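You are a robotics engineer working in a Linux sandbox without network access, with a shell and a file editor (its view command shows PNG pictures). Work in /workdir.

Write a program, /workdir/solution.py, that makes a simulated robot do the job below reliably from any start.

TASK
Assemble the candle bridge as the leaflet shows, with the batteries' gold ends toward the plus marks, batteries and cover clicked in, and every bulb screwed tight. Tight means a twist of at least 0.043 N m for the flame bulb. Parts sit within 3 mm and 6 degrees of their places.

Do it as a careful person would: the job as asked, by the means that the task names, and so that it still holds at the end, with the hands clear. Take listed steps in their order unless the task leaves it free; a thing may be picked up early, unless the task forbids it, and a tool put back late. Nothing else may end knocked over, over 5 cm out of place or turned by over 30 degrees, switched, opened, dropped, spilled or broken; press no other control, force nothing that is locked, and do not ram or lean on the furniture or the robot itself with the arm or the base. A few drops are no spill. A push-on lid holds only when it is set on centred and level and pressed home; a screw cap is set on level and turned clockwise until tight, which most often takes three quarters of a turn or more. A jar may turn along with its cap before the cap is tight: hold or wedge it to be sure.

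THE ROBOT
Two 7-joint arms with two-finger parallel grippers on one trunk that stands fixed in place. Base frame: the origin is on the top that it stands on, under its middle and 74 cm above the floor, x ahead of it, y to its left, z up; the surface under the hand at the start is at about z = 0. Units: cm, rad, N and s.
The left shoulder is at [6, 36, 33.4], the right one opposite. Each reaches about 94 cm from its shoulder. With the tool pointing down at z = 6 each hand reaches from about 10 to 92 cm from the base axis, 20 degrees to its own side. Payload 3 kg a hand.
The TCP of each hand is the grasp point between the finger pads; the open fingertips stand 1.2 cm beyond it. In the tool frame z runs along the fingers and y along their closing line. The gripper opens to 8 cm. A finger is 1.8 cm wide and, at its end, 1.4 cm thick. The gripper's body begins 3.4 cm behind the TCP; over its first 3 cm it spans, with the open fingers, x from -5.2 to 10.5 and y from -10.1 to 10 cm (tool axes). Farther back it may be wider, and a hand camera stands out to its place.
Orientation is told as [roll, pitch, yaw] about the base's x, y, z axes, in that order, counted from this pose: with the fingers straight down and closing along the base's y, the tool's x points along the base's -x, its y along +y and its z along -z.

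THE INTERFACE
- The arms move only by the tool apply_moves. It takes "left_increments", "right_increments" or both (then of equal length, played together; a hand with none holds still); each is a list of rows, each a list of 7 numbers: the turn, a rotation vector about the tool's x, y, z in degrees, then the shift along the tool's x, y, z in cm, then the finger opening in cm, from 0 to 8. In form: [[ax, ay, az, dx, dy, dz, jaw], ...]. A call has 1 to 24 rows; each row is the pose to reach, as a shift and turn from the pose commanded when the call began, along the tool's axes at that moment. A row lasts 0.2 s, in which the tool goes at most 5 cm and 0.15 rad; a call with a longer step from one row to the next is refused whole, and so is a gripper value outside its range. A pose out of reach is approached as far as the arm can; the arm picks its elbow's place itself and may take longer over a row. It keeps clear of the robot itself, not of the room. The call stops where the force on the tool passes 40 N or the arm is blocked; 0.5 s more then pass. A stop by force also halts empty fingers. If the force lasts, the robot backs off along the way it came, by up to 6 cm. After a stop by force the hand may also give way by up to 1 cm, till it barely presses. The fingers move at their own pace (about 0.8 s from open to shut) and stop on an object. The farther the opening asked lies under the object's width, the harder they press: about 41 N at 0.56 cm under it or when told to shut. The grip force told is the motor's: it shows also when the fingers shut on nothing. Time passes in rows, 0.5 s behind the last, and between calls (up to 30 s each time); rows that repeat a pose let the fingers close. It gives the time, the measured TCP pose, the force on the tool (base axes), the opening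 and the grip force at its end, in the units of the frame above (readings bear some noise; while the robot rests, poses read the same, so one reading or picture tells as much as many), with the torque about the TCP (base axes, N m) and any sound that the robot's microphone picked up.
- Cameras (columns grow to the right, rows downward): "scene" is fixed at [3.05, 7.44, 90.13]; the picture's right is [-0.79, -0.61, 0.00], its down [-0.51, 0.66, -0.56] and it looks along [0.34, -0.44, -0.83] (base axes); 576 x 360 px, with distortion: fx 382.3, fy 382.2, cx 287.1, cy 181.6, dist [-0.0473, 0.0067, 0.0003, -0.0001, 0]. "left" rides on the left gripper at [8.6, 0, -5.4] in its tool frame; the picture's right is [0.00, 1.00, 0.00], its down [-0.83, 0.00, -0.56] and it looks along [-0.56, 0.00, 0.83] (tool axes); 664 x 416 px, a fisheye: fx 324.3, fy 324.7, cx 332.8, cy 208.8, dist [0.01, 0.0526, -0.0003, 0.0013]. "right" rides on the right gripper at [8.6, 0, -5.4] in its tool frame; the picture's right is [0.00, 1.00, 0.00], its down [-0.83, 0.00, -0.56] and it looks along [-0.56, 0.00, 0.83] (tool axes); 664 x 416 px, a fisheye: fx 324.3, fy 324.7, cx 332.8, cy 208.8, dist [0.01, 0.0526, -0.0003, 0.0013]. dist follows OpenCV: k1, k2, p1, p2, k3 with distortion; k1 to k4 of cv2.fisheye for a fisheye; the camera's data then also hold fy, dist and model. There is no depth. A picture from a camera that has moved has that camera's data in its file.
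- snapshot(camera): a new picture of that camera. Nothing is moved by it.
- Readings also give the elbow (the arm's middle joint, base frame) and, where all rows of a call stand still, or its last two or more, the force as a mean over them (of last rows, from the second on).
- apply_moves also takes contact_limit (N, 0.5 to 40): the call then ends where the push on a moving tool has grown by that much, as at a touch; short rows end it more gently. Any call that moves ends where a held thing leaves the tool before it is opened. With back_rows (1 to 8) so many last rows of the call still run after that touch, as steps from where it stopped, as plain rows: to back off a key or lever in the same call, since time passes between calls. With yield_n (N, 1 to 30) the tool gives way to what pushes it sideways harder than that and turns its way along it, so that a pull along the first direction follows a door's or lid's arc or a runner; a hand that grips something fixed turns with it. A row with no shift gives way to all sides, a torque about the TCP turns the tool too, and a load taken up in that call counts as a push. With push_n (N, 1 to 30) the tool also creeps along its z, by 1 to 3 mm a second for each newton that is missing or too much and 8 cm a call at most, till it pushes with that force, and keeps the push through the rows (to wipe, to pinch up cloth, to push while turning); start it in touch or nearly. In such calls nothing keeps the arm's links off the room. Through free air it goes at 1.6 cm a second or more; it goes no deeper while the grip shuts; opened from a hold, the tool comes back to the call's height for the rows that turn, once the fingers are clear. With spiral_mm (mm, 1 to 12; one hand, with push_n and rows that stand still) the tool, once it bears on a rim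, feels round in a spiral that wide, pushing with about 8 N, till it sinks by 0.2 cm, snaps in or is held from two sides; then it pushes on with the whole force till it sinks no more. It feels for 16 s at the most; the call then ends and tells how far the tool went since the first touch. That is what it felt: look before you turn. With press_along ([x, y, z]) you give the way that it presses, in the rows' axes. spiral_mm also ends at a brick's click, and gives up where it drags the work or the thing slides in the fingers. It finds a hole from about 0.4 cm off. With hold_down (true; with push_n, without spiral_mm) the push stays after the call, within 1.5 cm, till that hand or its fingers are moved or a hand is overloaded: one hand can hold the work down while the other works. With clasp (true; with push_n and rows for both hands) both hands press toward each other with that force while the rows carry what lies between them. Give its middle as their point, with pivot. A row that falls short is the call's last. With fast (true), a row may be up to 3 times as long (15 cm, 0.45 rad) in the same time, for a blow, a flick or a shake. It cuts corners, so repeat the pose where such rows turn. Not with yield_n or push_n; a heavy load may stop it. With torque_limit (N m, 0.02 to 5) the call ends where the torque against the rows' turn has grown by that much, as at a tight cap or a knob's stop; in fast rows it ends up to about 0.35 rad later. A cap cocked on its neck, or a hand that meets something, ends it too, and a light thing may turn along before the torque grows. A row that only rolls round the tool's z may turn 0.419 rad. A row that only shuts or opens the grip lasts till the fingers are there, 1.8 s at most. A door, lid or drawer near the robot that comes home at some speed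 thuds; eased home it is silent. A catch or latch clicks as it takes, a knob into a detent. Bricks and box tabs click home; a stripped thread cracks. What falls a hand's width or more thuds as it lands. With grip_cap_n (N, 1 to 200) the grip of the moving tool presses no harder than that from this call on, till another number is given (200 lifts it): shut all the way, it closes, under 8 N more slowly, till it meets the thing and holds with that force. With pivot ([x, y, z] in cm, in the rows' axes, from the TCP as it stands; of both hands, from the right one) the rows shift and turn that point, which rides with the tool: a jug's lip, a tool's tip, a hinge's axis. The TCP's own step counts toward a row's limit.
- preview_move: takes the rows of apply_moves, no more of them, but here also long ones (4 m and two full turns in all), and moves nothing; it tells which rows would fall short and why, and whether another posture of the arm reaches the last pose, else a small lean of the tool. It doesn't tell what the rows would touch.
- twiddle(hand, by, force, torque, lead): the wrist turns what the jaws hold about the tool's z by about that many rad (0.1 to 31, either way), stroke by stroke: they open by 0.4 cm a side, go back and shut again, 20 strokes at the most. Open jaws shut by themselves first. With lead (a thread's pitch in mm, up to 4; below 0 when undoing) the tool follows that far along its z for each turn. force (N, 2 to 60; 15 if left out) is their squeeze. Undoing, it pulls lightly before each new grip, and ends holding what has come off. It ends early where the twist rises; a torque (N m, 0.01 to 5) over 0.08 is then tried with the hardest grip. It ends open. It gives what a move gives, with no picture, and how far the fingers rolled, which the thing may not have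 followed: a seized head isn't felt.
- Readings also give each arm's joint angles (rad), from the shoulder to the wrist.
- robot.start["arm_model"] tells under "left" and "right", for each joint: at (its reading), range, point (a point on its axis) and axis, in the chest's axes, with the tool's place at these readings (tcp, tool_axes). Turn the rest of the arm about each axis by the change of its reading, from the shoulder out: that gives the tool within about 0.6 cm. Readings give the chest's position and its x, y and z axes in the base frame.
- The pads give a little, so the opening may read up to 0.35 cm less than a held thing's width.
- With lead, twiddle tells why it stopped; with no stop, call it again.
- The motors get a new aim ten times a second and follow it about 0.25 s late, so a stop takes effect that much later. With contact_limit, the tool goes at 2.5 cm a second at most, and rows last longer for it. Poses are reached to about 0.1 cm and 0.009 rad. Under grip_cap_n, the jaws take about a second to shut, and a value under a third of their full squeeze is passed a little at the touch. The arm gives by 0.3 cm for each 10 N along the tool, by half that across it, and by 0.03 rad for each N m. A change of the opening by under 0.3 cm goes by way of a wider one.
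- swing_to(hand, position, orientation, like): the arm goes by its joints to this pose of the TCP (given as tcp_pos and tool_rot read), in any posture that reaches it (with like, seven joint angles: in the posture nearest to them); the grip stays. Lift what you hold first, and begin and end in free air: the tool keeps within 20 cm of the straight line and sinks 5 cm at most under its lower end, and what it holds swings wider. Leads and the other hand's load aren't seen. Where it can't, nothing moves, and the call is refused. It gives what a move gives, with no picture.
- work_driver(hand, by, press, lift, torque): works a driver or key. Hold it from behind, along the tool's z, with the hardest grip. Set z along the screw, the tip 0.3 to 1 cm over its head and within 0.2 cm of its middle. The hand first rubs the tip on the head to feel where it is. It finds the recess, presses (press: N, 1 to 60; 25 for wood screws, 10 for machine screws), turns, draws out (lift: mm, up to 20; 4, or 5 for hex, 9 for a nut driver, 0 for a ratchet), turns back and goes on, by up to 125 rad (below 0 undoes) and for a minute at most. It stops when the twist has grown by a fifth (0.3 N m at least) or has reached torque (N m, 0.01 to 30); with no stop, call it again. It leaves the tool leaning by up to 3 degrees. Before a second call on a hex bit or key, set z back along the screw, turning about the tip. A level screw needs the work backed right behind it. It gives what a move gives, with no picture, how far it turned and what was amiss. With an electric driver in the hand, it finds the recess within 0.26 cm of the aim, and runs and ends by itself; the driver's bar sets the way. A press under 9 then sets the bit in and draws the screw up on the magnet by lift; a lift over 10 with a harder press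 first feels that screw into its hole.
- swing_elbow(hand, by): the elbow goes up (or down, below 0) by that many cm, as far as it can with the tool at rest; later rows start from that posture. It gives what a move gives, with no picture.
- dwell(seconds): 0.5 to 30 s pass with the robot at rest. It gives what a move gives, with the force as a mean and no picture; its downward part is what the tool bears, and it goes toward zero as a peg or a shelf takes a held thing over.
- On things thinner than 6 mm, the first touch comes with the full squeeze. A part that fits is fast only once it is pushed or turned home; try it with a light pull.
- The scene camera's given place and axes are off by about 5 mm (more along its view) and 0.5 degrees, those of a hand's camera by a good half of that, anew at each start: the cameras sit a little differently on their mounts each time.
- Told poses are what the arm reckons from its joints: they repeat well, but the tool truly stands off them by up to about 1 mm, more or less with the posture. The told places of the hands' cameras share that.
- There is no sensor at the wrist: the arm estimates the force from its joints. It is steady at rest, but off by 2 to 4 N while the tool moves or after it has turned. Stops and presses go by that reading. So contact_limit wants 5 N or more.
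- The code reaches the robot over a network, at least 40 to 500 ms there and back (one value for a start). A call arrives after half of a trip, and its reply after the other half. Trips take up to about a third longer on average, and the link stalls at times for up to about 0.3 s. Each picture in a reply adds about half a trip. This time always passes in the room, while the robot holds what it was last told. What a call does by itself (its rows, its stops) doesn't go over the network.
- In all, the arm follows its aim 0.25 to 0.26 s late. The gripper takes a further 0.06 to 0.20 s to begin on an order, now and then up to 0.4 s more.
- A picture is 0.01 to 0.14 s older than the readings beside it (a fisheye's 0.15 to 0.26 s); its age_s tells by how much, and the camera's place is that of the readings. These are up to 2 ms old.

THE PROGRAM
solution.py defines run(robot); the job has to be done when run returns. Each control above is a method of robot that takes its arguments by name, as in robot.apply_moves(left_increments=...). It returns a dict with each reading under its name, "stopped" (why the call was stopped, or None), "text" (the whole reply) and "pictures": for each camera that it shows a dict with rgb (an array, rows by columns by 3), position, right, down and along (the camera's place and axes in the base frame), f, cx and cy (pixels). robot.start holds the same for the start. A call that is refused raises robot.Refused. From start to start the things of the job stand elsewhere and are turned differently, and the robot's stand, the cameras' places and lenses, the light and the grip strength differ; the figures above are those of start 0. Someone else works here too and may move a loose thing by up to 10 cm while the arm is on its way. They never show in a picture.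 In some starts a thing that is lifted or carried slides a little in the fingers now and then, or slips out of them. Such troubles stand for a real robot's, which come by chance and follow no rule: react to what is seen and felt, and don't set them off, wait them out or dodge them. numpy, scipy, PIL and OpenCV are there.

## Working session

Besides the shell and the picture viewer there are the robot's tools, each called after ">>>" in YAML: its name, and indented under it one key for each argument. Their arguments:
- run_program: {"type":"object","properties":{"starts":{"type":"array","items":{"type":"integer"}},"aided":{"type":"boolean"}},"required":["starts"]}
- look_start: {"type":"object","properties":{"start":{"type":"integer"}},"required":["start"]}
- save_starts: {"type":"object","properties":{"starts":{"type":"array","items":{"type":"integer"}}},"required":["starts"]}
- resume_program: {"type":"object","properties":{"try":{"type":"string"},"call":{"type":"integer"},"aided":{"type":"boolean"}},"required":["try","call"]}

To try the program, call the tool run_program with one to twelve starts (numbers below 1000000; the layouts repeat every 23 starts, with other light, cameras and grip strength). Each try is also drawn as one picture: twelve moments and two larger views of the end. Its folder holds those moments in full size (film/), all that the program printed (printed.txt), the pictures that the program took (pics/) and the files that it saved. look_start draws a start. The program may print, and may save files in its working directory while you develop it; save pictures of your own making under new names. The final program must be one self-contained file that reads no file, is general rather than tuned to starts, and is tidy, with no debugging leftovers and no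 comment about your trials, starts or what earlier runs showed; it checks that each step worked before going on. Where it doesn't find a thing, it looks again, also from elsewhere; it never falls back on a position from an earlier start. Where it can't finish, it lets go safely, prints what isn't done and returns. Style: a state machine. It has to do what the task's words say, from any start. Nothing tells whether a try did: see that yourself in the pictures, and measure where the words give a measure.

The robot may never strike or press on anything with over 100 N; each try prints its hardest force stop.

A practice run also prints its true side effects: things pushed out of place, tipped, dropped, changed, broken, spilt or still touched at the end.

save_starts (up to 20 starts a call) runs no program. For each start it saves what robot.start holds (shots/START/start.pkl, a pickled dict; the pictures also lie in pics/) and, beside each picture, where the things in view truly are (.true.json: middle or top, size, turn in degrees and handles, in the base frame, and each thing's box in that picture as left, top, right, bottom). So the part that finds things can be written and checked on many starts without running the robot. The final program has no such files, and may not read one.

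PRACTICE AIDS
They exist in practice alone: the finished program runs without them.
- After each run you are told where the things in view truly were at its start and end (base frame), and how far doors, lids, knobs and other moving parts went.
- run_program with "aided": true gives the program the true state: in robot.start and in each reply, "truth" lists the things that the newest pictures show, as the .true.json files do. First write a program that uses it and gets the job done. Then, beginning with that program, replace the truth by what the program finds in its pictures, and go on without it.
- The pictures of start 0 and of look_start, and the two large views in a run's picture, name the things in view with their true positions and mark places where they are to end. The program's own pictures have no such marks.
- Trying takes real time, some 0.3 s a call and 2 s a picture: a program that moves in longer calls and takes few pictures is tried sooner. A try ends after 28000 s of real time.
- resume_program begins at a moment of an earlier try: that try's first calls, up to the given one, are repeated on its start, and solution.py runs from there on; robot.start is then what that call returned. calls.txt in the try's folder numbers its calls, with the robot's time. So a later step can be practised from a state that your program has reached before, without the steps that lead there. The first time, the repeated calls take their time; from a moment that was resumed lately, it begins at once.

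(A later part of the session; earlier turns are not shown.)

```bash
cd /workdir; cat src/a_head.py src/b_kin.py src/c_shapes.py src/c2_hand.py
```

```text
"""Assembles the candle bridge: batteries, cover, drip rings, sleeves and bulbs, in the leaflet's order.

All lengths are in cm and all places in the base frame, unless a name or a comment says otherwise.
"""
import contextlib
import enum
import functools
import itertools
from collections import namedtuple

import cv2
import numpy as np
from scipy import ndimage
from scipy.spatial import ConvexHull
from scipy.spatial.transform import Rotation

HANDS = ("left", "right")
UP = np.array([0.0, 0.0, 1.0])
TOOL_DOWN = np.diag([-1.0, 1.0, -1.0])


# ---------------------------------------------------------------- geometry

def vec(*values):
    return np.array(values, float)


def dot(a, b):
    return np.einsum("...i,...i", a, b)


def norm(v):
    return np.sqrt(dot(v, v))


def cross(a, b):
    return a[..., [1, 2, 0]] * b[..., [2, 0, 1]] - a[..., [2, 0, 1]] * b[..., [1, 2, 0]]


def unit(v):
    return v / (norm(v)[..., None] + 1e-12)


def wrap(angle):
    return (angle + np.pi) % (2 * np.pi) - np.pi


def turn(axis, angle):
    """Rotation matrices about one unit axis, for one angle or an array of them."""
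    k = cross(np.eye(3), axis)
    angle = np.asarray(angle, float)[..., None, None]
    return np.eye(3) + np.sin(angle) * k + (1 - np.cos(angle)) * (k @ k)


def from_rotvec(v):
    return Rotation.from_rotvec(v).as_matrix()


def to_rotvec(R):
    return Rotation.from_matrix(R).as_rotvec()


def tool_axes(yaw, pitch=0.0, roll=0.0):
    """The tool's axes; a pitch below zero leans the hand toward its camera's side."""
    return turn(UP, yaw) @ turn(vec(0, 1, 0), pitch) @ turn(vec(1, 0, 0), roll) @ TOOL_DOWN


class Pose(namedtuple("Pose", "p R")):
    """A place and axes."""

    def apply(self, points):
        return np.asarray(points, float) @ self.R.T + self.p

    def local(self, points):
        return (np.asarray(points, float) - self.p) @ self.R

    def times(self, other):
        return Pose(self.apply(other.p), self.R @ other.R)

    def inverse(self):
        return Pose(-self.p @ self.R, self.R.T)

    def shifted(self, by):
        return Pose(self.p + by, self.R)

    def raised(self, by):
        return self.shifted(by * UP)

    def backed(self, by):
        return self.shifted(-by * self.R[:, 2])

    def rolled(self, by):
        return Pose(self.p, self.R @ turn(UP, by))

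    def at_height(self, z):
        return self.raised(z - self.p[2])

    def nudged(self, step):
        """Shifted by step[:3] and turned about its own origin by step[3:], in the outer axes."""
        return Pose(self.p + step[:3], from_rotvec(step[3:]) @ self.R)

    def toward(self, other, share):
        return Pose(self.p + share * (other.p - self.p), self.R @ from_rotvec(share * to_rotvec(self.R.T @ other.R)))

    def gap(self, other):
        """Distance and angle to another pose."""
        return norm(other.p - self.p), norm(to_rotvec(self.R.T @ other.R))


def level_pose(x, y, z, yaw):
    return Pose(vec(x, y, z), turn(UP, yaw))


def line(poses, step=3.0):
    """Poses at short steps along the straight lines through the given ones, without the first."""
    between = []
    for a, b in zip(poses, poses[1:]):
        distance, angle = a.gap(b)
        count = int(max(distance / step, angle / 0.135)) + 1
        between += [a.toward(b, (i + 1) / count) for i in range(count)]
    return between


def stacked(poses):
    return np.array([pose.p for pose in poses]), np.array([pose.R for pose in poses])


def from_bar(points, middle, half):
    """How far the points lie from a line that reaches from its middle by `half` either way."""
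    offsets = points - middle
    return norm(offsets - np.clip(dot(offsets, half) / dot(half, half), -1, 1)[..., None] * half)


def heading(direction):
    return np.arctan2(direction[1], direction[0])


# ---------------------------------------------------------------- arm kinematics

def angle_about(axis, a, b):
    """The turn about an axis that takes the direction of a to that of b."""
    return np.arctan2(dot(cross(a, b), axis), dot(a, b) - dot(a, axis) * dot(b, axis))


def two_turns(first, second, a, b, sign):
    """Angles for which turn(first) @ turn(second) takes a to b; the two axes are at right angles."""
    normal = cross(first, second)
    along_first, along_second = dot(b, first), dot(a, second)
    rest = dot(a, a) - along_first ** 2 - along_second ** 2
    middle = (along_first[..., None] * first + along_second[..., None] * second
              + sign * np.sqrt(np.maximum(rest, 0))[..., None] * normal)
    return angle_about(first, middle, b), angle_about(second, a, middle), rest >= 0


def rotate(R, v):
    return np.einsum("...ij,...j->...i", R, v)


class Arm:
    """Forward and inverse kinematics of one arm, from the model that the robot tells."""

    def __init__(self, model, chest):
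        self.at = np.array(model["at"])
        self.low, self.high = np.array(model["range"]).T
        self.points = chest.apply(model["point"])
        self.axes = unit(np.array(model["axis"]) @ chest.R.T)
        u, _, vt = np.linalg.svd(chest.R @ np.array(model["tool_axes"]).T)
        self.tool = Pose(chest.apply(model["tcp"]), u @ vt)
        self.shoulder = self.points[0]
        self.side = np.sign(self.axes[0, 2])   # the two arms are mirror images
        self.park_toward(vec(30, 0, 0))

    def park_toward(self, place):
        """Sets the posture in which the arm waits: the hand far out, and the shoulder's narrow side to the place."""
        toward = np.clip(self.side * heading(place - self.shoulder), -1.3, 1.3)
        self.parked = vec(toward, -0.1, -1.2 - toward, 1.8, 0, 1.4, 0)

    def joints(self, q):
        """Places and axes of the seven joints, and the tool's place and axes, for postures q."""
        R = np.broadcast_to(np.eye(3), q.shape[:-1] + (3, 3))
        t = np.zeros(q.shape[:-1] + (3,))
        places, axes = [], []
        for i in range(7):
            places.append(rotate(R, self.points[i]) + t)
            axes.append(rotate(R, self.axes[i]))
            R = R @ turn(self.axes[i], q[..., i] - self.at[i])
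            t = places[-1] - rotate(R, self.points[i])
        return np.stack(places, -2), np.stack(axes, -2), rotate(R, self.tool.p) + t, R @ self.tool.R

    def postures(self, p, R, last):
        """Postures [4 branches, ..., 7] that give the tool pose (p, R) with the last joint at `last`,
        and which of them exist."""
        w, c, shoulder, wrist = self.axes, self.points, self.shoulder, self.points[4]
        whole = R @ self.tool.R.T
        forearm = whole @ turn(w[6], self.at[6] - last)
        reach = p + rotate(whole, c[6] - self.tool.p) + rotate(forearm, wrist - c[6]) - shoulder
        a, b = wrist - c[3], shoulder - c[3]
        cosine = (a @ a + b @ b - dot(reach, reach)) / (2 * norm(a) * norm(b))
        folded = angle_about(w[3], a, b)
        d4 = folded - np.sign(folded) * np.arccos(np.clip(cosine, -1, 1))
        back = -rotate(np.swapaxes(forearm, -1, -2), reach)
        bent = rotate(turn(w[3], -d4), b) - a
        found, valid = [], []
        for wrist_sign in (1, -1):
            d5, d6, exists = two_turns(w[4], w[5], back, bent, wrist_sign)
            upper = forearm @ turn(w[5], -d6) @ turn(w[4], -d5) @ turn(w[3], -d4)
            for shoulder_sign in (1, -1):
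                d1, d2, _ = two_turns(w[0], w[1], np.broadcast_to(w[2], reach.shape), rotate(upper, w[2]), shoulder_sign)
                d3 = angle_about(w[2], w[1], rotate(turn(w[1], -d2) @ turn(w[0], -d1) @ upper, w[1]))
                q = self.at + np.stack([d1, d2, d3, d4, d5, d6, np.broadcast_to(last - self.at[6], d1.shape)], -1)
                middle = (self.low + self.high) / 2
                q = middle + wrap(q - middle)
                found.append(q)
                valid.append(exists & (np.abs(cosine) < 1))
        return np.array(found), np.array(valid)

    def strain(self, q, least=0.04):
        """How awkward the postures are; endless for those at a joint's end or with the elbow straight."""
        margin = np.minimum(np.minimum(q - self.low, self.high - q).min(-1), q[..., 3] - 0.55)
        cost = q ** 2 @ vec(0.03, 0, 0.25, 0, 0.25, 0, 0) + 6 * np.maximum(0.4 - margin, 0) ** 2
        return np.where(margin > least, cost, np.inf)

    def choices(self, p, R):
        """Postures [pose, choice, 7] for the poses, and their strain."""
        q, exists = self.postures(p[:, None], R[:, None], np.linspace(self.low[6], self.high[6], 60)[1:-1])
        return np.hstack(q), np.hstack(np.where(exists, self.strain(q), np.inf))

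    def easiest(self, p, R):
        q, strain = self.choices(p, R)
        return q[np.arange(len(p)), strain.argmin(1)], strain.min(1)

    def others(self, pose, count=4):
        """Yields the next easiest postures for a pose that differ clearly from the easiest and from each other."""
        (q,), (strain,) = self.choices(*stacked([pose]))
        for _ in range(count):
            strain[norm(q - q[strain.argmin()]) < 0.6] = np.inf
            if np.isfinite(strain.min()):
                yield q[strain.argmin()]

    def pose(self, q):
        return Pose(*self.joints(q)[2:])

    def follow(self, q, poses):
        """The postures that the arm takes along the poses, moving its joints as little as it can,
        and whether it gets through."""
        track, misses = [], []
        for pose in poses:
            for _ in range(2):
                places, axes, p, R = self.joints(q)
                gains = np.hstack([cross(axes, p - places) / 30, axes])
                error = np.hstack([(pose.p - p) / 30, cross(R.T, pose.R.T).sum(0) / 2])
                q = q + gains @ np.linalg.solve(gains.T @ gains + 1e-4 * np.eye(6), error)
            track.append(q)
            misses.append(norm(error))
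        return np.array(track), max(misses) < 0.03 and np.isfinite(self.strain(np.array(track))).all()

    def shoulder_bar(self, q):
        """Half the bar that the shoulder makes along the second joint's axis."""
        return 7 * rotate(turn(self.axes[0], q[..., 0] - self.at[0]), self.axes[1])

    def balls(self, q):
        """Middles and radii of balls that fill the arm from the elbow to the hand; the wrist bulges to one side."""
        places, axes, p, R = self.joints(q)
        elbow, wrist, hinge, tool = places[..., 3, :], places[..., 4, :], axes[..., 3, :], R[..., 2]
        back, bulge = -self.side * axes[..., 4, :], self.side * axes[..., 5, :]
        balls = [(elbow + 6 * hinge, 6), (elbow - 6 * hinge, 6), (wrist + 31 * back, 6), (wrist + 22 * back, 6),
                 (wrist + 8 * bulge + 16 * back, 3.3), (wrist + 8 * bulge + 8 * back, 3.3), (wrist + 8 * bulge, 4.5),
                 (wrist + bulge, 5), (p - 24.5 * tool, 4.5), (p - 19 * tool, 4.6), (p - 14 * tool, 4.6)]
        return np.stack([middle for middle, _ in balls], -2), vec(*(radius for _, radius in balls))


# ---------------------------------------------------------------- shapes

class Solid:
    """A convex body of one colour, with points along its edges and over its faces."""

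    def __init__(self, corners, colour=None, spacing=0.5):
        corners = np.asarray(corners, float)
        hull = ConvexHull(corners)
        self.colour = colour
        self.corners = corners[hull.vertices]
        self.middle, self.half = (corners.min(0) + corners.max(0)) / 2, np.ptp(corners, axis=0) / 2
        self.radius = norm(corners - self.middle).max()
        self.planes = np.unique(hull.equations.round(5) + 0.0, axis=0)
        normals = hull.equations[:, :3]
        edges = []
        for face, neighbours in enumerate(hull.neighbors):
            for other in neighbours[(neighbours > face) & (normals[neighbours] @ normals[face] < 0.9999)]:
                a, b = corners[np.intersect1d(hull.simplices[face], hull.simplices[other])]
                count = max(1, round(norm(b - a) / spacing))
                edges += [[a + (b - a) * (i + 0.5) / count, unit(b - a), normals[face], normals[other]]
                          for i in range(count)]
        self.edges = np.array(edges)
        triangles = corners[hull.simplices]
        areas = norm(cross(triangles[:, 1] - triangles[:, 0], triangles[:, 2] - triangles[:, 0])) / 2
        count = int(areas.sum() / spacing ** 2) + 1
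        faces = np.searchsorted(np.cumsum(areas), (np.arange(count) + 0.5) * areas.sum() / count)
        shares = np.random.default_rng(0).dirichlet([1, 1, 1], count)
        self.skin = np.stack([np.einsum("nk,nkj->nj", shares, triangles[faces]), normals[faces]], 1)

    def distance(self, points):
        """How far the points lie outside, at the least; below zero inside."""
        return (self.planes[:, :3] @ points.T + self.planes[:, 3:]).max(0)

    def hides(self, points, eye, margin):
        """Whether the body, grown by the margin, stands between each point and the eye."""
        rate = self.planes[:, :3] @ (eye - points).T + 1e-12
        crossing = (margin - self.planes[:, 3:] - self.planes[:, :3] @ points.T) / rate
        return np.where(rate < 0, crossing, 0).max(0) < np.where(rate > 0, crossing, 1).min(0)


def box(xs, ys, zs, colour=None, spacing=0.5):
    return Solid(list(itertools.product(xs, ys, zs)), colour, spacing)


def lathe(profile, colour=None, at=(0.0, 0.0), spacing=0.35, sides=24):
    """A round body along z, from pairs of height and radius."""
    angles = np.arange(sides) * 2 * np.pi / sides
    return Solid([[at[0] + r * np.cos(a), at[1] + r * np.sin(a), z] for z, r in profile for a in angles], colour, spacing)


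def rod(radius, low, high, colour=None, **options):
    return lathe([(low, radius), (high, radius)], colour, **options)


def evenly(rows, count):
    """So many rows, with their points (the first entry of each) as far apart as can be."""
    chosen, gaps = [], np.full(len(rows), np.inf)
    for _ in range(count):
        chosen.append(gaps.argmax())
        gaps = np.minimum(gaps, norm(rows[:, 0] - rows[chosen[-1], 0]))
    return rows[chosen]


class Kind:
    """The shape of a sort of thing, in its own frame; z is the axis of the round ones."""

    def __init__(self, name, solids, is_round=False):
        self.name, self.solids, self.is_round = name, solids, is_round
        self.corners = np.concatenate([solid.corners for solid in solids])
        self.radius = norm(self.corners).max()
        self.edges = np.concatenate([solid.edges for solid in solids])
        self.edge_colours = np.concatenate([[solid.colour or ""] * len(solid.edges) for solid in solids])
        self.skin = np.concatenate([solid.skin for solid in solids])
        self.hull = evenly(np.vstack([self.edges[:, 0], self.skin[:, 0]])[:, None], 150)[:, 0]
        self.probes = {}
        for colour in dict.fromkeys(solid.colour for solid in solids if solid.colour):
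            skin = evenly(np.concatenate([solid.skin for solid in solids if solid.colour == colour]), 20)
            edges = evenly(self.edges[self.edge_colours == colour], 20)
            self.probes[colour] = skin[:, 0] - 0.2 * skin[:, 1], edges[:, 0] + 0.9 * unit(edges[:, 2] + edges[:, 3])


def in_line(rays, middle, radius):
    """Whether unit rays from the origin pass through a ball."""
    return (rays @ middle) ** 2 > middle @ middle - radius ** 2


class Thing:
    """One thing of a kind, at a pose."""

    def __init__(self, kind, pose):
        self.kind, self.pose = kind, pose
        self.set_aside = 0

    @property
    def axis(self):
        return self.pose.R[:, 2]

    @property
    def foot(self):
        return self.pose.apply(self.kind.corners)[:, 2].min()

    def distance(self, points, within=4.0):
        """Distance of the points from the thing, told only up to `within`."""
        local = self.pose.R.T @ (points - self.pose.p).T
        result = np.full(len(points), within, float)
        for solid in self.kind.solids:
            near = np.flatnonzero((np.abs(local - solid.middle[:, None]) < solid.half[:, None] + within).all(0))
            result[near] = np.minimum(result[near], solid.distance(local[:, near].T))
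        return result

    def hides(self, points, eye, margin=0.0):
        points, eye = self.pose.local(points), self.pose.local(eye)
        rays, hidden = unit(points - eye), np.zeros(len(points), bool)
        for solid in self.kind.solids:
            near = in_line(rays, solid.middle - eye, solid.radius + margin)
            if near.any():
                hidden[near] |= solid.hides(points[near], eye, margin)
        return hidden


# The bridge's frame: x toward the plus marks, y from the battery box toward the posts, z up from the table.
POSTS = [vec(x, 3.5, 14.8 - 2.2 * abs(x) / 6) for x in (-12, 12, -6, 6, 0)]
POST_LENGTH, POST_RADIUS = 7.0, 0.73
BOX_Y = -3.6

BRIDGE = Kind("bridge", [
    box((-5.75, 5.75), (BOX_Y - 1.62, BOX_Y + 1.62), (1.2, 2.12), "black"),
    box((-16, 16), (-6.5, 6.5), (0, 1.2), "white", 0.8),
    *[box((x - 0.15, x + 0.15), (BOX_Y - 1.28, BOX_Y + 1.28), (2.12, 3.0), "black") for x in (-5.63, 0, 5.63)],
    *[box((x - 3, x + 3), (1, 6), (1.2, top - POST_LENGTH), "white", 0.8) for x, _, top in POSTS],
    *[rod(POST_RADIUS, top - POST_LENGTH, top - 1.2, at=(x, y), spacing=0.7, sides=16) for x, y, top in POSTS],
    *[rod(POST_RADIUS, top - 1.2, top, "gold", at=(x, y), spacing=0.5, sides=16) for x, y, top in POSTS],
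    *[rod(0.46, top - 0.02, top + 0.02, at=(x, y), sides=12) for x, y, top in POSTS]])
BATTERY = Kind("battery", [rod(1.29, 0.96, 2.39, "gold"), rod(1.29, -2.39, 0.96, "green")], True)
COVER = Kind("cover", [box((-6.2, 6.2), (-2, 2), (-1.55, 1.55), "blue"),
                       box((-6.0, 6.0), (-0.42, 0.42), (1.5, 1.58), "gold")])
RING = Kind("drip ring", [lathe([(-0.54, 1.89), (-0.44, 2.0), (0.44, 2.0), (0.54, 1.89)], "gold", sides=28),
                          rod(0.84, -0.55, 0.55)], True)
SLEEVE = Kind("sleeve", [rod(1.14, -2.88, 2.88, "red"), rod(0.82, -2.9, 2.9)], True)
BULB = Kind("bulb", [lathe([(-1.78, 0.46), (-0.72, 1.0), (0.35, 1.0), (1.55, 0.585), (2.6, 0.12)], "amber", spacing=0.3),
                     lathe([(-2.6, 0.2), (-2.35, 0.455), (-1.78, 0.455)], spacing=0.2, sides=16)], True)

# One finger, with the face of its pad at y = 0.
FINGER = [box((-0.9, 0.9), (0, 1.45), (-0.55, 1.2)),
          Solid([[x, y, z] for x in (-1.0, 1.0) for y, z in ((0.9, -0.5), (1.55, -0.5), (1.5, -2.1), (2.07, -2.0))]),
          Solid([[x, y, z] for x in (-1.05, 1.05) for y, z in ((0.8, -2.0), (2.07, -2.0), (0.8, -3.4), (2.72, -3.4))])]
# The straight edges of its dark pad that the hand's camera sees: start, end and the way out of the pad.
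PAD_EDGES = np.array([[(0.884, 0.2, 0.918), (0.884, 0.7, 0.918), (0, 0, 1)],
                      [(0.884, 0.95, 0.8), (0.884, 0.95, -0.4), (0, 1, 0)],
                      [(0.7, 0.812, -0.625), (-0.6, 0.812, -0.625), (0, 1, 0)],
                      [(-0.796, 0.15, -0.625), (-0.796, 0.6, -0.625), (-1, 0, 0)]])
# The left gripper's body: the slab with its thicker middle and shoulder, a block at its back, and the camera on its bar.
PALM = [box((-1.87, 1.87), (-10.1, 10.1), (-10.3, -3.4), spacing=0.8),
        Solid([[a * x, b * y, z] for a in (1, -1) for b in (1, -1)
               for x, y, z in ((1.87, 5.5, -4), (2.7, 3, -4), (1.87, 6.2, -10.3), (3.15, 3, -10.3))], spacing=0.9),
        box((-2.6, 2.6), (3, 8), (-10.3, -7.9), spacing=0.8),
        box((-5.2, -2.7), (-1.7, 1.7), (-8, -4.4), spacing=0.9),
        box((7.3, 10.6), (-1.5, 1.5), (-8, -4.4), spacing=0.9), box((2.7, 7.3), (-0.6, 0.6), (-10.3, -6.5), spacing=1.2)]
CAMERA_LOOKS = vec(-0.56, 0, 0.83)


def outside(solids):
    """Points all over the solids."""
    return np.concatenate([points for solid in solids for points in (solid.corners, solid.edges[:, 0], solid.skin[:, 0])])


def palm_points():
    """Points over the gripper's body, the first few far apart; on its underside no post fits between them."""
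    points = outside(PALM)
    points = points[np.min([solid.distance(points) for solid in PALM], 0) > -0.05]
    underside = list(itertools.product(np.linspace(-1.2, 1.2, 4), np.linspace(-9.5, 9.5, 24), [-3.4]))
    return np.vstack([evenly(points[:, None], 650)[:, 0], underside])


PALM_POINTS = dict(zip(HANDS, palm_points() * vec((1, 1, 1), (1, -1, 1))[:, None]))
FINGER_POINTS = np.vstack([FINGER[0].corners, evenly(outside(FINGER)[:, None], 70)[:, 0]])


def finger_points(opening):
    points = FINGER_POINTS + vec(0, opening / 2, 0)
    return np.vstack([points, points * vec(1, -1, 1)])


def hand_points(name, opening):
    return np.vstack([PALM_POINTS[name], finger_points(opening)])
```

```bash
cd /workdir; cat src/g_scene.py src/i_hand.py
```

```text
# ---------------------------------------------------------------- the scene

# What the hands keep away from: the stand between the arms, its leaning mast and the way round behind that,
# the space under the leaflet, the wall, and the next workplace to the left.
STAND = Kind("stand", [rod(4.7, 0, 6, spacing=9), box((-11, 7.5), (-2.5, 2.5), (6, 10.5), spacing=9),
                       Solid([[x + front - 0.223 * z, y, z] for x, y, z in rod(3.6, 6, 110, spacing=90).corners
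                              for front in (2.4, -50)], spacing=90)])
BEHIND_LEAFLET = Kind("leaflet", [box((0, 20), (-21, 21), (-1, 29.7), spacing=30)])
SURROUNDINGS = Kind("surroundings", [box((36.6, 60), (-150, 150), (0, 150), spacing=90),
                                     box((-17, 17), (45, 110), (0, 3), spacing=90),
                                     box((-17, 17), (52, 110), (0, 16), spacing=90),
                                     box((16, 36), (50, 110), (0, 27), spacing=90)])
BASES = {"left": vec(6, 36), "right": vec(6, -36)}
COMPASS = turn(UP, np.radians(np.arange(0, 360, 10)))[:, 0]


class Seat:
    """Where a part is to end, in the bridge's frame. From `entry` above that the part meets the bridge,
    and `drops` tells how little each height above it is liked as the one at which the part is let go."""

    def __init__(self, kind, place, entry, drops):
        self.kind, self.entry, self.drops = kind, entry, drops
        self.pose = Pose(vec(*place), LYING if kind is BATTERY else np.eye(3))
        self.name = f"{kind.name} at {place[0]:+.0f} cm"
        self.empty()

    def empty(self):
        """Rings and sleeves are fast once they are on; the other parts have to be pressed or turned home."""
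        self.filled, self.fast, self.done = False, self.kind in (RING, SLEEVE), False


def leaflet_steps():
    """The seats in the leaflet's order; the outer posts come first, which leaves the hand most room."""
    return [*(Seat(BATTERY, (x, BOX_Y, 2.6), 1.7, {0.95: 0, 1.85: 0.3}) for x in (-2.8, 2.8)),
            Seat(COVER, (0, BOX_Y, 2.75), 2.7, {0.65: 0, 1.2: 1.5, 2.6: 5}),
            *(Seat(RING, (x, y, top - POST_LENGTH + 0.55), 7.0, {3.6: 0, 4.6: 0.25, 5.6: 0.5}) for x, y, top in POSTS),
            *(Seat(SLEEVE, (x, y, top - POST_LENGTH + 4.0), 5.9, {0.6: 0, 2.0: 0.25, 3.6: 0.5}) for x, y, top in POSTS),
            *(Seat(BULB, (x, y, top + 1.6), 1.0, {0.6: 0}) for x, y, top in POSTS)]


class Scene:
    """What is known of the things on the table."""

    def __init__(self, bridge, mat, leaflet):
        self.bridge, self.mat, self.leaflet = bridge, mat, leaflet
        self.keep_out = [Thing(STAND, level_pose(0, 0, 0, 0)), Thing(BEHIND_LEAFLET, leaflet.pose), Thing(SURROUNDINGS, mat.pose)]
        self.seats = leaflet_steps()
        self.loose = []
        self.clutter = Clutter()
        self.stale = True

    def take_stock(self, views, held):
        """Finds the loose parts that are still needed, besides the one that is held, and the clutter."""
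        self.loose = []
        for kind in (COVER, SLEEVE, BATTERY, BULB, RING):
            count = sum(seat.kind is kind and not seat.filled for seat in self.seats) - bool(held and held.kind is kind)
            if count:
                self.loose += find(kind, count, views, self.things(), self.on_workplace, 0.12)
        self.clutter.update(views, self.things())
        self.stale = False

    def part_at(self, seat):
        return Thing(seat.kind, self.bridge.pose.times(seat.pose))

    def things(self, *but):
        """All that may hide something or be in the way, but for the given things and seats."""
        seated = [self.part_at(seat) for seat in self.seats if seat.filled and seat not in but]
        return [thing for thing in (self.bridge, self.leaflet, *seated, *self.loose) if thing not in but]

    def on_workplace(self, places):
        local = self.mat.pose.local(places)[..., :2]
        return np.all((local > (-46, -54)) & (local < (37, 45)), -1)

    def distance(self, points, but=None, within=2.0):
        """How far the points lie from everything on the table."""
        flat = points.reshape(-1, 3)
        x, y, z = np.ascontiguousarray(flat.T)
        level = Thing(but.kind, at_rest(but, 0.4) or but.pose).foot if isinstance(but, Thing) else 0
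        gaps = self.clutter.distance(flat, level)
        for thing in (*self.things(but, self.leaflet), *self.keep_out):
            corners = thing.pose.apply(thing.kind.corners)
            low, high = corners.min(0) - within, corners.max(0) + within
            near = np.flatnonzero((x > low[0]) & (x < high[0]) & (y > low[1]) & (y < high[1]) & (z < high[2]))
            if len(near):
                gaps[near] = np.minimum(gaps[near], thing.distance(flat[near], within))
        return np.minimum(gaps, within).reshape(points.shape[:-1])

    def clearance(self, points, but=None):
        """The least room that each row of points of a hand has, also from the table and the arms' bases."""
        z = points[..., 2]
        columns = [norm(points[..., :2] - base) - np.interp(z, (15, 19, 40, 50), (10.5, 8.8, 8.8, 0)) for base in BASES.values()]
        return np.min([self.distance(points, but), *columns, np.where(z < 0.1, -1, z + 0.8)], 0).min(-1)

    def slides(self, points, shift, but):
        """Whether the points can be drawn so far and keep clear of the other things, or as clear as they are now."""
        gaps = self.distance(points + np.linspace(0, shift, 10)[:, None], but).min(1)
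        return gaps.min() > min(gaps[0] - 0.1, 0.8)

    def way_out(self):
        """A short, free way by which the seats get clearly farther from a base that is too near; or None."""
        seats = self.bridge.pose.apply([seat.pose.p for seat in self.seats])
        wanted = vec(*(25 if seat.kind in (BATTERY, COVER) else 23 for seat in self.seats))

        def lack(shift):
            places = (seats + shift)[:, :2]
            return np.max([13 - norm(places), *(wanted - norm(places - base) for base in BASES.values())])

        gaining = sorted((shift for shift in (*4.5 * COMPASS, *3.5 * COMPASS) if max(lack(shift), 0) + 1.5 < lack(0)), key=lack)
        plate = self.bridge.pose.apply(BRIDGE.solids[1].edges[:, 0])
        return next((shift for shift in gaining if self.slides(plate, shift, self.bridge)), None)

    def confinement(self, places, but=None):
        """How ill the places on the table suit a part: it should be clear of other things, and in reach of both hands."""
        floor, above = (self.distance(places * (1, 1, 0) + z * UP, but, within=11) for z in (0.5, 6))
        radii = np.array([norm(places[:, :2] - base) for base in BASES.values()])
        return 0.15 * np.maximum(np.abs(radii - 53) - 20, 0).sum(0) - 0.4 * np.minimum(floor, 6) - 0.2 * above

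    def ways_off(self, part):
        """The short, free ways by which a part gets more room, the best first."""
        shifts = np.vstack([10 * COMPASS, 5 * COMPASS, np.zeros(3)])
        costs, hull = self.confinement(part.pose.p + shifts, part), part.pose.apply(part.kind.hull)
        return [shifts[i] for i in costs.argsort() if costs[i] < costs[-1] - 0.2 and self.slides(hull, shifts[i], part)]

    def lying_on(self, part):
        """The loose parts that would be taken along if this one were lifted."""
        lifted = [Thing(part.kind, part.pose.raised(by)) for by in (0.8, 2.0)]
        return [other for other in self.loose if other is not part and norm(other.pose.p - part.pose.p) < 10
                and any(overlap(thing, other) > 0.25 for thing in lifted)]

    def in_the_way(self, part):
        """The loose parts that lie on this one, else those close by, the nearest first."""
        near = [other for other in self.loose if other is not part and norm(other.pose.p - part.pose.p) < 11]
        return self.lying_on(part) or sorted(near, key=lambda other: norm(other.pose.p - part.pose.p))

    def free_spots(self, part, count=8):
        """Bare places near the part that both hands reach, the best first."""
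        points = FLOOR[::5, ::5][self.on_workplace(FLOOR[::5, ::5])]
        bare = (self.distance(points + 0.5 * UP, within=11) > part.kind.radius + 0.5) & (points[:, 0] > 12)
        cost = np.where(bare, self.confinement(points) + 0.01 * norm(points - part.pose.p), np.inf)
        spots = []
        while len(spots) < count and np.isfinite(cost.min()):
            spots.append(points[cost.argmin()])
            cost[norm(points - spots[-1]) < 7] = np.inf
        return spots


# ---------------------------------------------------------------- the robot

SQUEEZE = {BATTERY: 25, COVER: 25, RING: 20, SLEEVE: 20, BULB: 15, BRIDGE: 40}   # N
TIGHT = 0.06   # N m, with a margin over the twist that is asked for
PITCH = 1.5    # mm, of the bulbs' thread


class Refusal(Trouble):
    """The robot did not take a call."""


class Link:
    """Passes calls on to the robot; keeps its newest readings and what its microphone has heard."""

    def __init__(self, robot):
        self.robot, self.readings, self.heard = robot, dict(robot.start), ""

    def call(self, control, **arguments):
        try:
            reply = getattr(self.robot, control)(**arguments)
        except self.robot.Refused as refusal:
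            raise Refusal(f"{control} was refused: {refusal}") from None
        self.readings.update(reply)
        self.heard += "".join(row for row in reply["text"].splitlines() if row.startswith("heard"))
        return reply


class Hand:
    """One arm with its gripper and camera."""

    def __init__(self, link, name):
        self.link, self.name, self.jaw = link, name, 8.0
        self.held = None   # the part in the fingers, in the tool's frame
        start = link.readings
        self.arm = Arm(start["arm_model"][name], Pose(vec(*start["chest position"]), np.array(start["chest axes"]).T))
        self.camera = Camera(start["pictures"][name], self.pose)

    def reading(self, key):
        return np.array(self.link.readings[f"{self.name}_{key}"], float)

    @property
    def pose(self):
        return Pose(self.reading("tcp_pos"), Rotation.from_euler("xyz", self.reading("tool_rot")).as_matrix() @ TOOL_DOWN)

    @property
    def q(self):
        return self.reading("joint angles")

    @property
    def opening(self):
        return float(self.reading("opening"))

    def play(self, poses, **options):
        """Plays the poses as rows, till a touch or the end of the arm's reach."""
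        for first in range(0, len(poses), 24):
            steps = [self.pose.inverse().times(pose) for pose in poses[first:first + 24]]
            rows = [[*np.degrees(to_rotvec(step.R)).tolist(), *step.p.tolist(), self.jaw] for step in steps]
            reply = self.link.call("apply_moves", **{f"{self.name}_increments": rows}, **options)
            if reply["stopped"] and "as was asked" not in reply["stopped"]:
                raise Trouble(reply["stopped"])
            if reply["stopped"] or "out of reach" in reply["text"]:
                break

    def move(self, pose):
        """Goes straight to the pose; downward it goes slowly, and stops at a touch."""
        self.play(line([self.pose, pose], 2.5), **({"contact_limit": 15} if pose.p[2] < self.pose.p[2] - 0.5 else {}))
        distance, angle = self.pose.gap(pose)
        if distance > 0.5 or angle > 0.06:
            raise Trouble("the hand does not get to its pose")

    def feel(self, pose, force, step=0.5):
        """Goes toward the pose till it meets something; tells by how much it fell short."""
        self.play(line([self.pose, pose], step), contact_limit=force)
        return self.pose.gap(pose)[0]

    def set_jaw(self, opening, **options):
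        self.jaw = min(float(opening), 8.0)
        self.play([self.pose] * 2, **options)

    def swing(self, q, pose=None, splits=4):
        """Goes by the joints to a posture. A swing that bows far off its straight line or is refused is halved;
        the shortest go by rows."""
        goal, middle = pose or self.arm.pose(q), (self.q + q) / 2
        way = self.arm.joints(np.linspace(self.q, q, 12))[2]
        if norm(way - np.linspace(way[0], way[-1], 12)).max() < 9 and way[[0, -1], 2].min() - way[:, 2].min() < 3:
            angles = Rotation.from_matrix(goal.R @ TOOL_DOWN).as_euler("xyz")
            with contextlib.suppress(Refusal):
                reply = self.link.call("swing_to", hand=self.name, position=goal.p.tolist(), orientation=angles.tolist(),
                                       like=q.tolist())
                if reply["stopped"]:
                    raise Trouble(reply["stopped"])
                return
        if splits and np.abs(q - middle).max() > 0.1:
            self.swing(middle, None, splits - 1)
            self.swing(q, pose, splits - 1)
        else:
            self.move(goal)
            if np.abs(self.q - q).max() > 0.5:
                raise Trouble("the arm does not get into the posture")

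    def look(self):
        self.link.call("dwell", seconds=0.5)
        rgb = self.link.call("snapshot", camera=self.name)["pictures"][self.name]["rgb"]
        return View(rgb, self.camera, self.pose, self.opening, self.held)

    def twist(self, stroke):
        """One stroke of turning a bulb clockwise; tells how far the fingers rolled, and whether it was tight."""
        reply = self.link.call("twiddle", hand=self.name, by=stroke, force=SQUEEZE[BULB], torque=TIGHT, lead=PITCH)
        self.jaw = self.opening
        tight = "torque asked for" in (reply["stopped"] or "")
        return reply["fingers rolled"], tight
```

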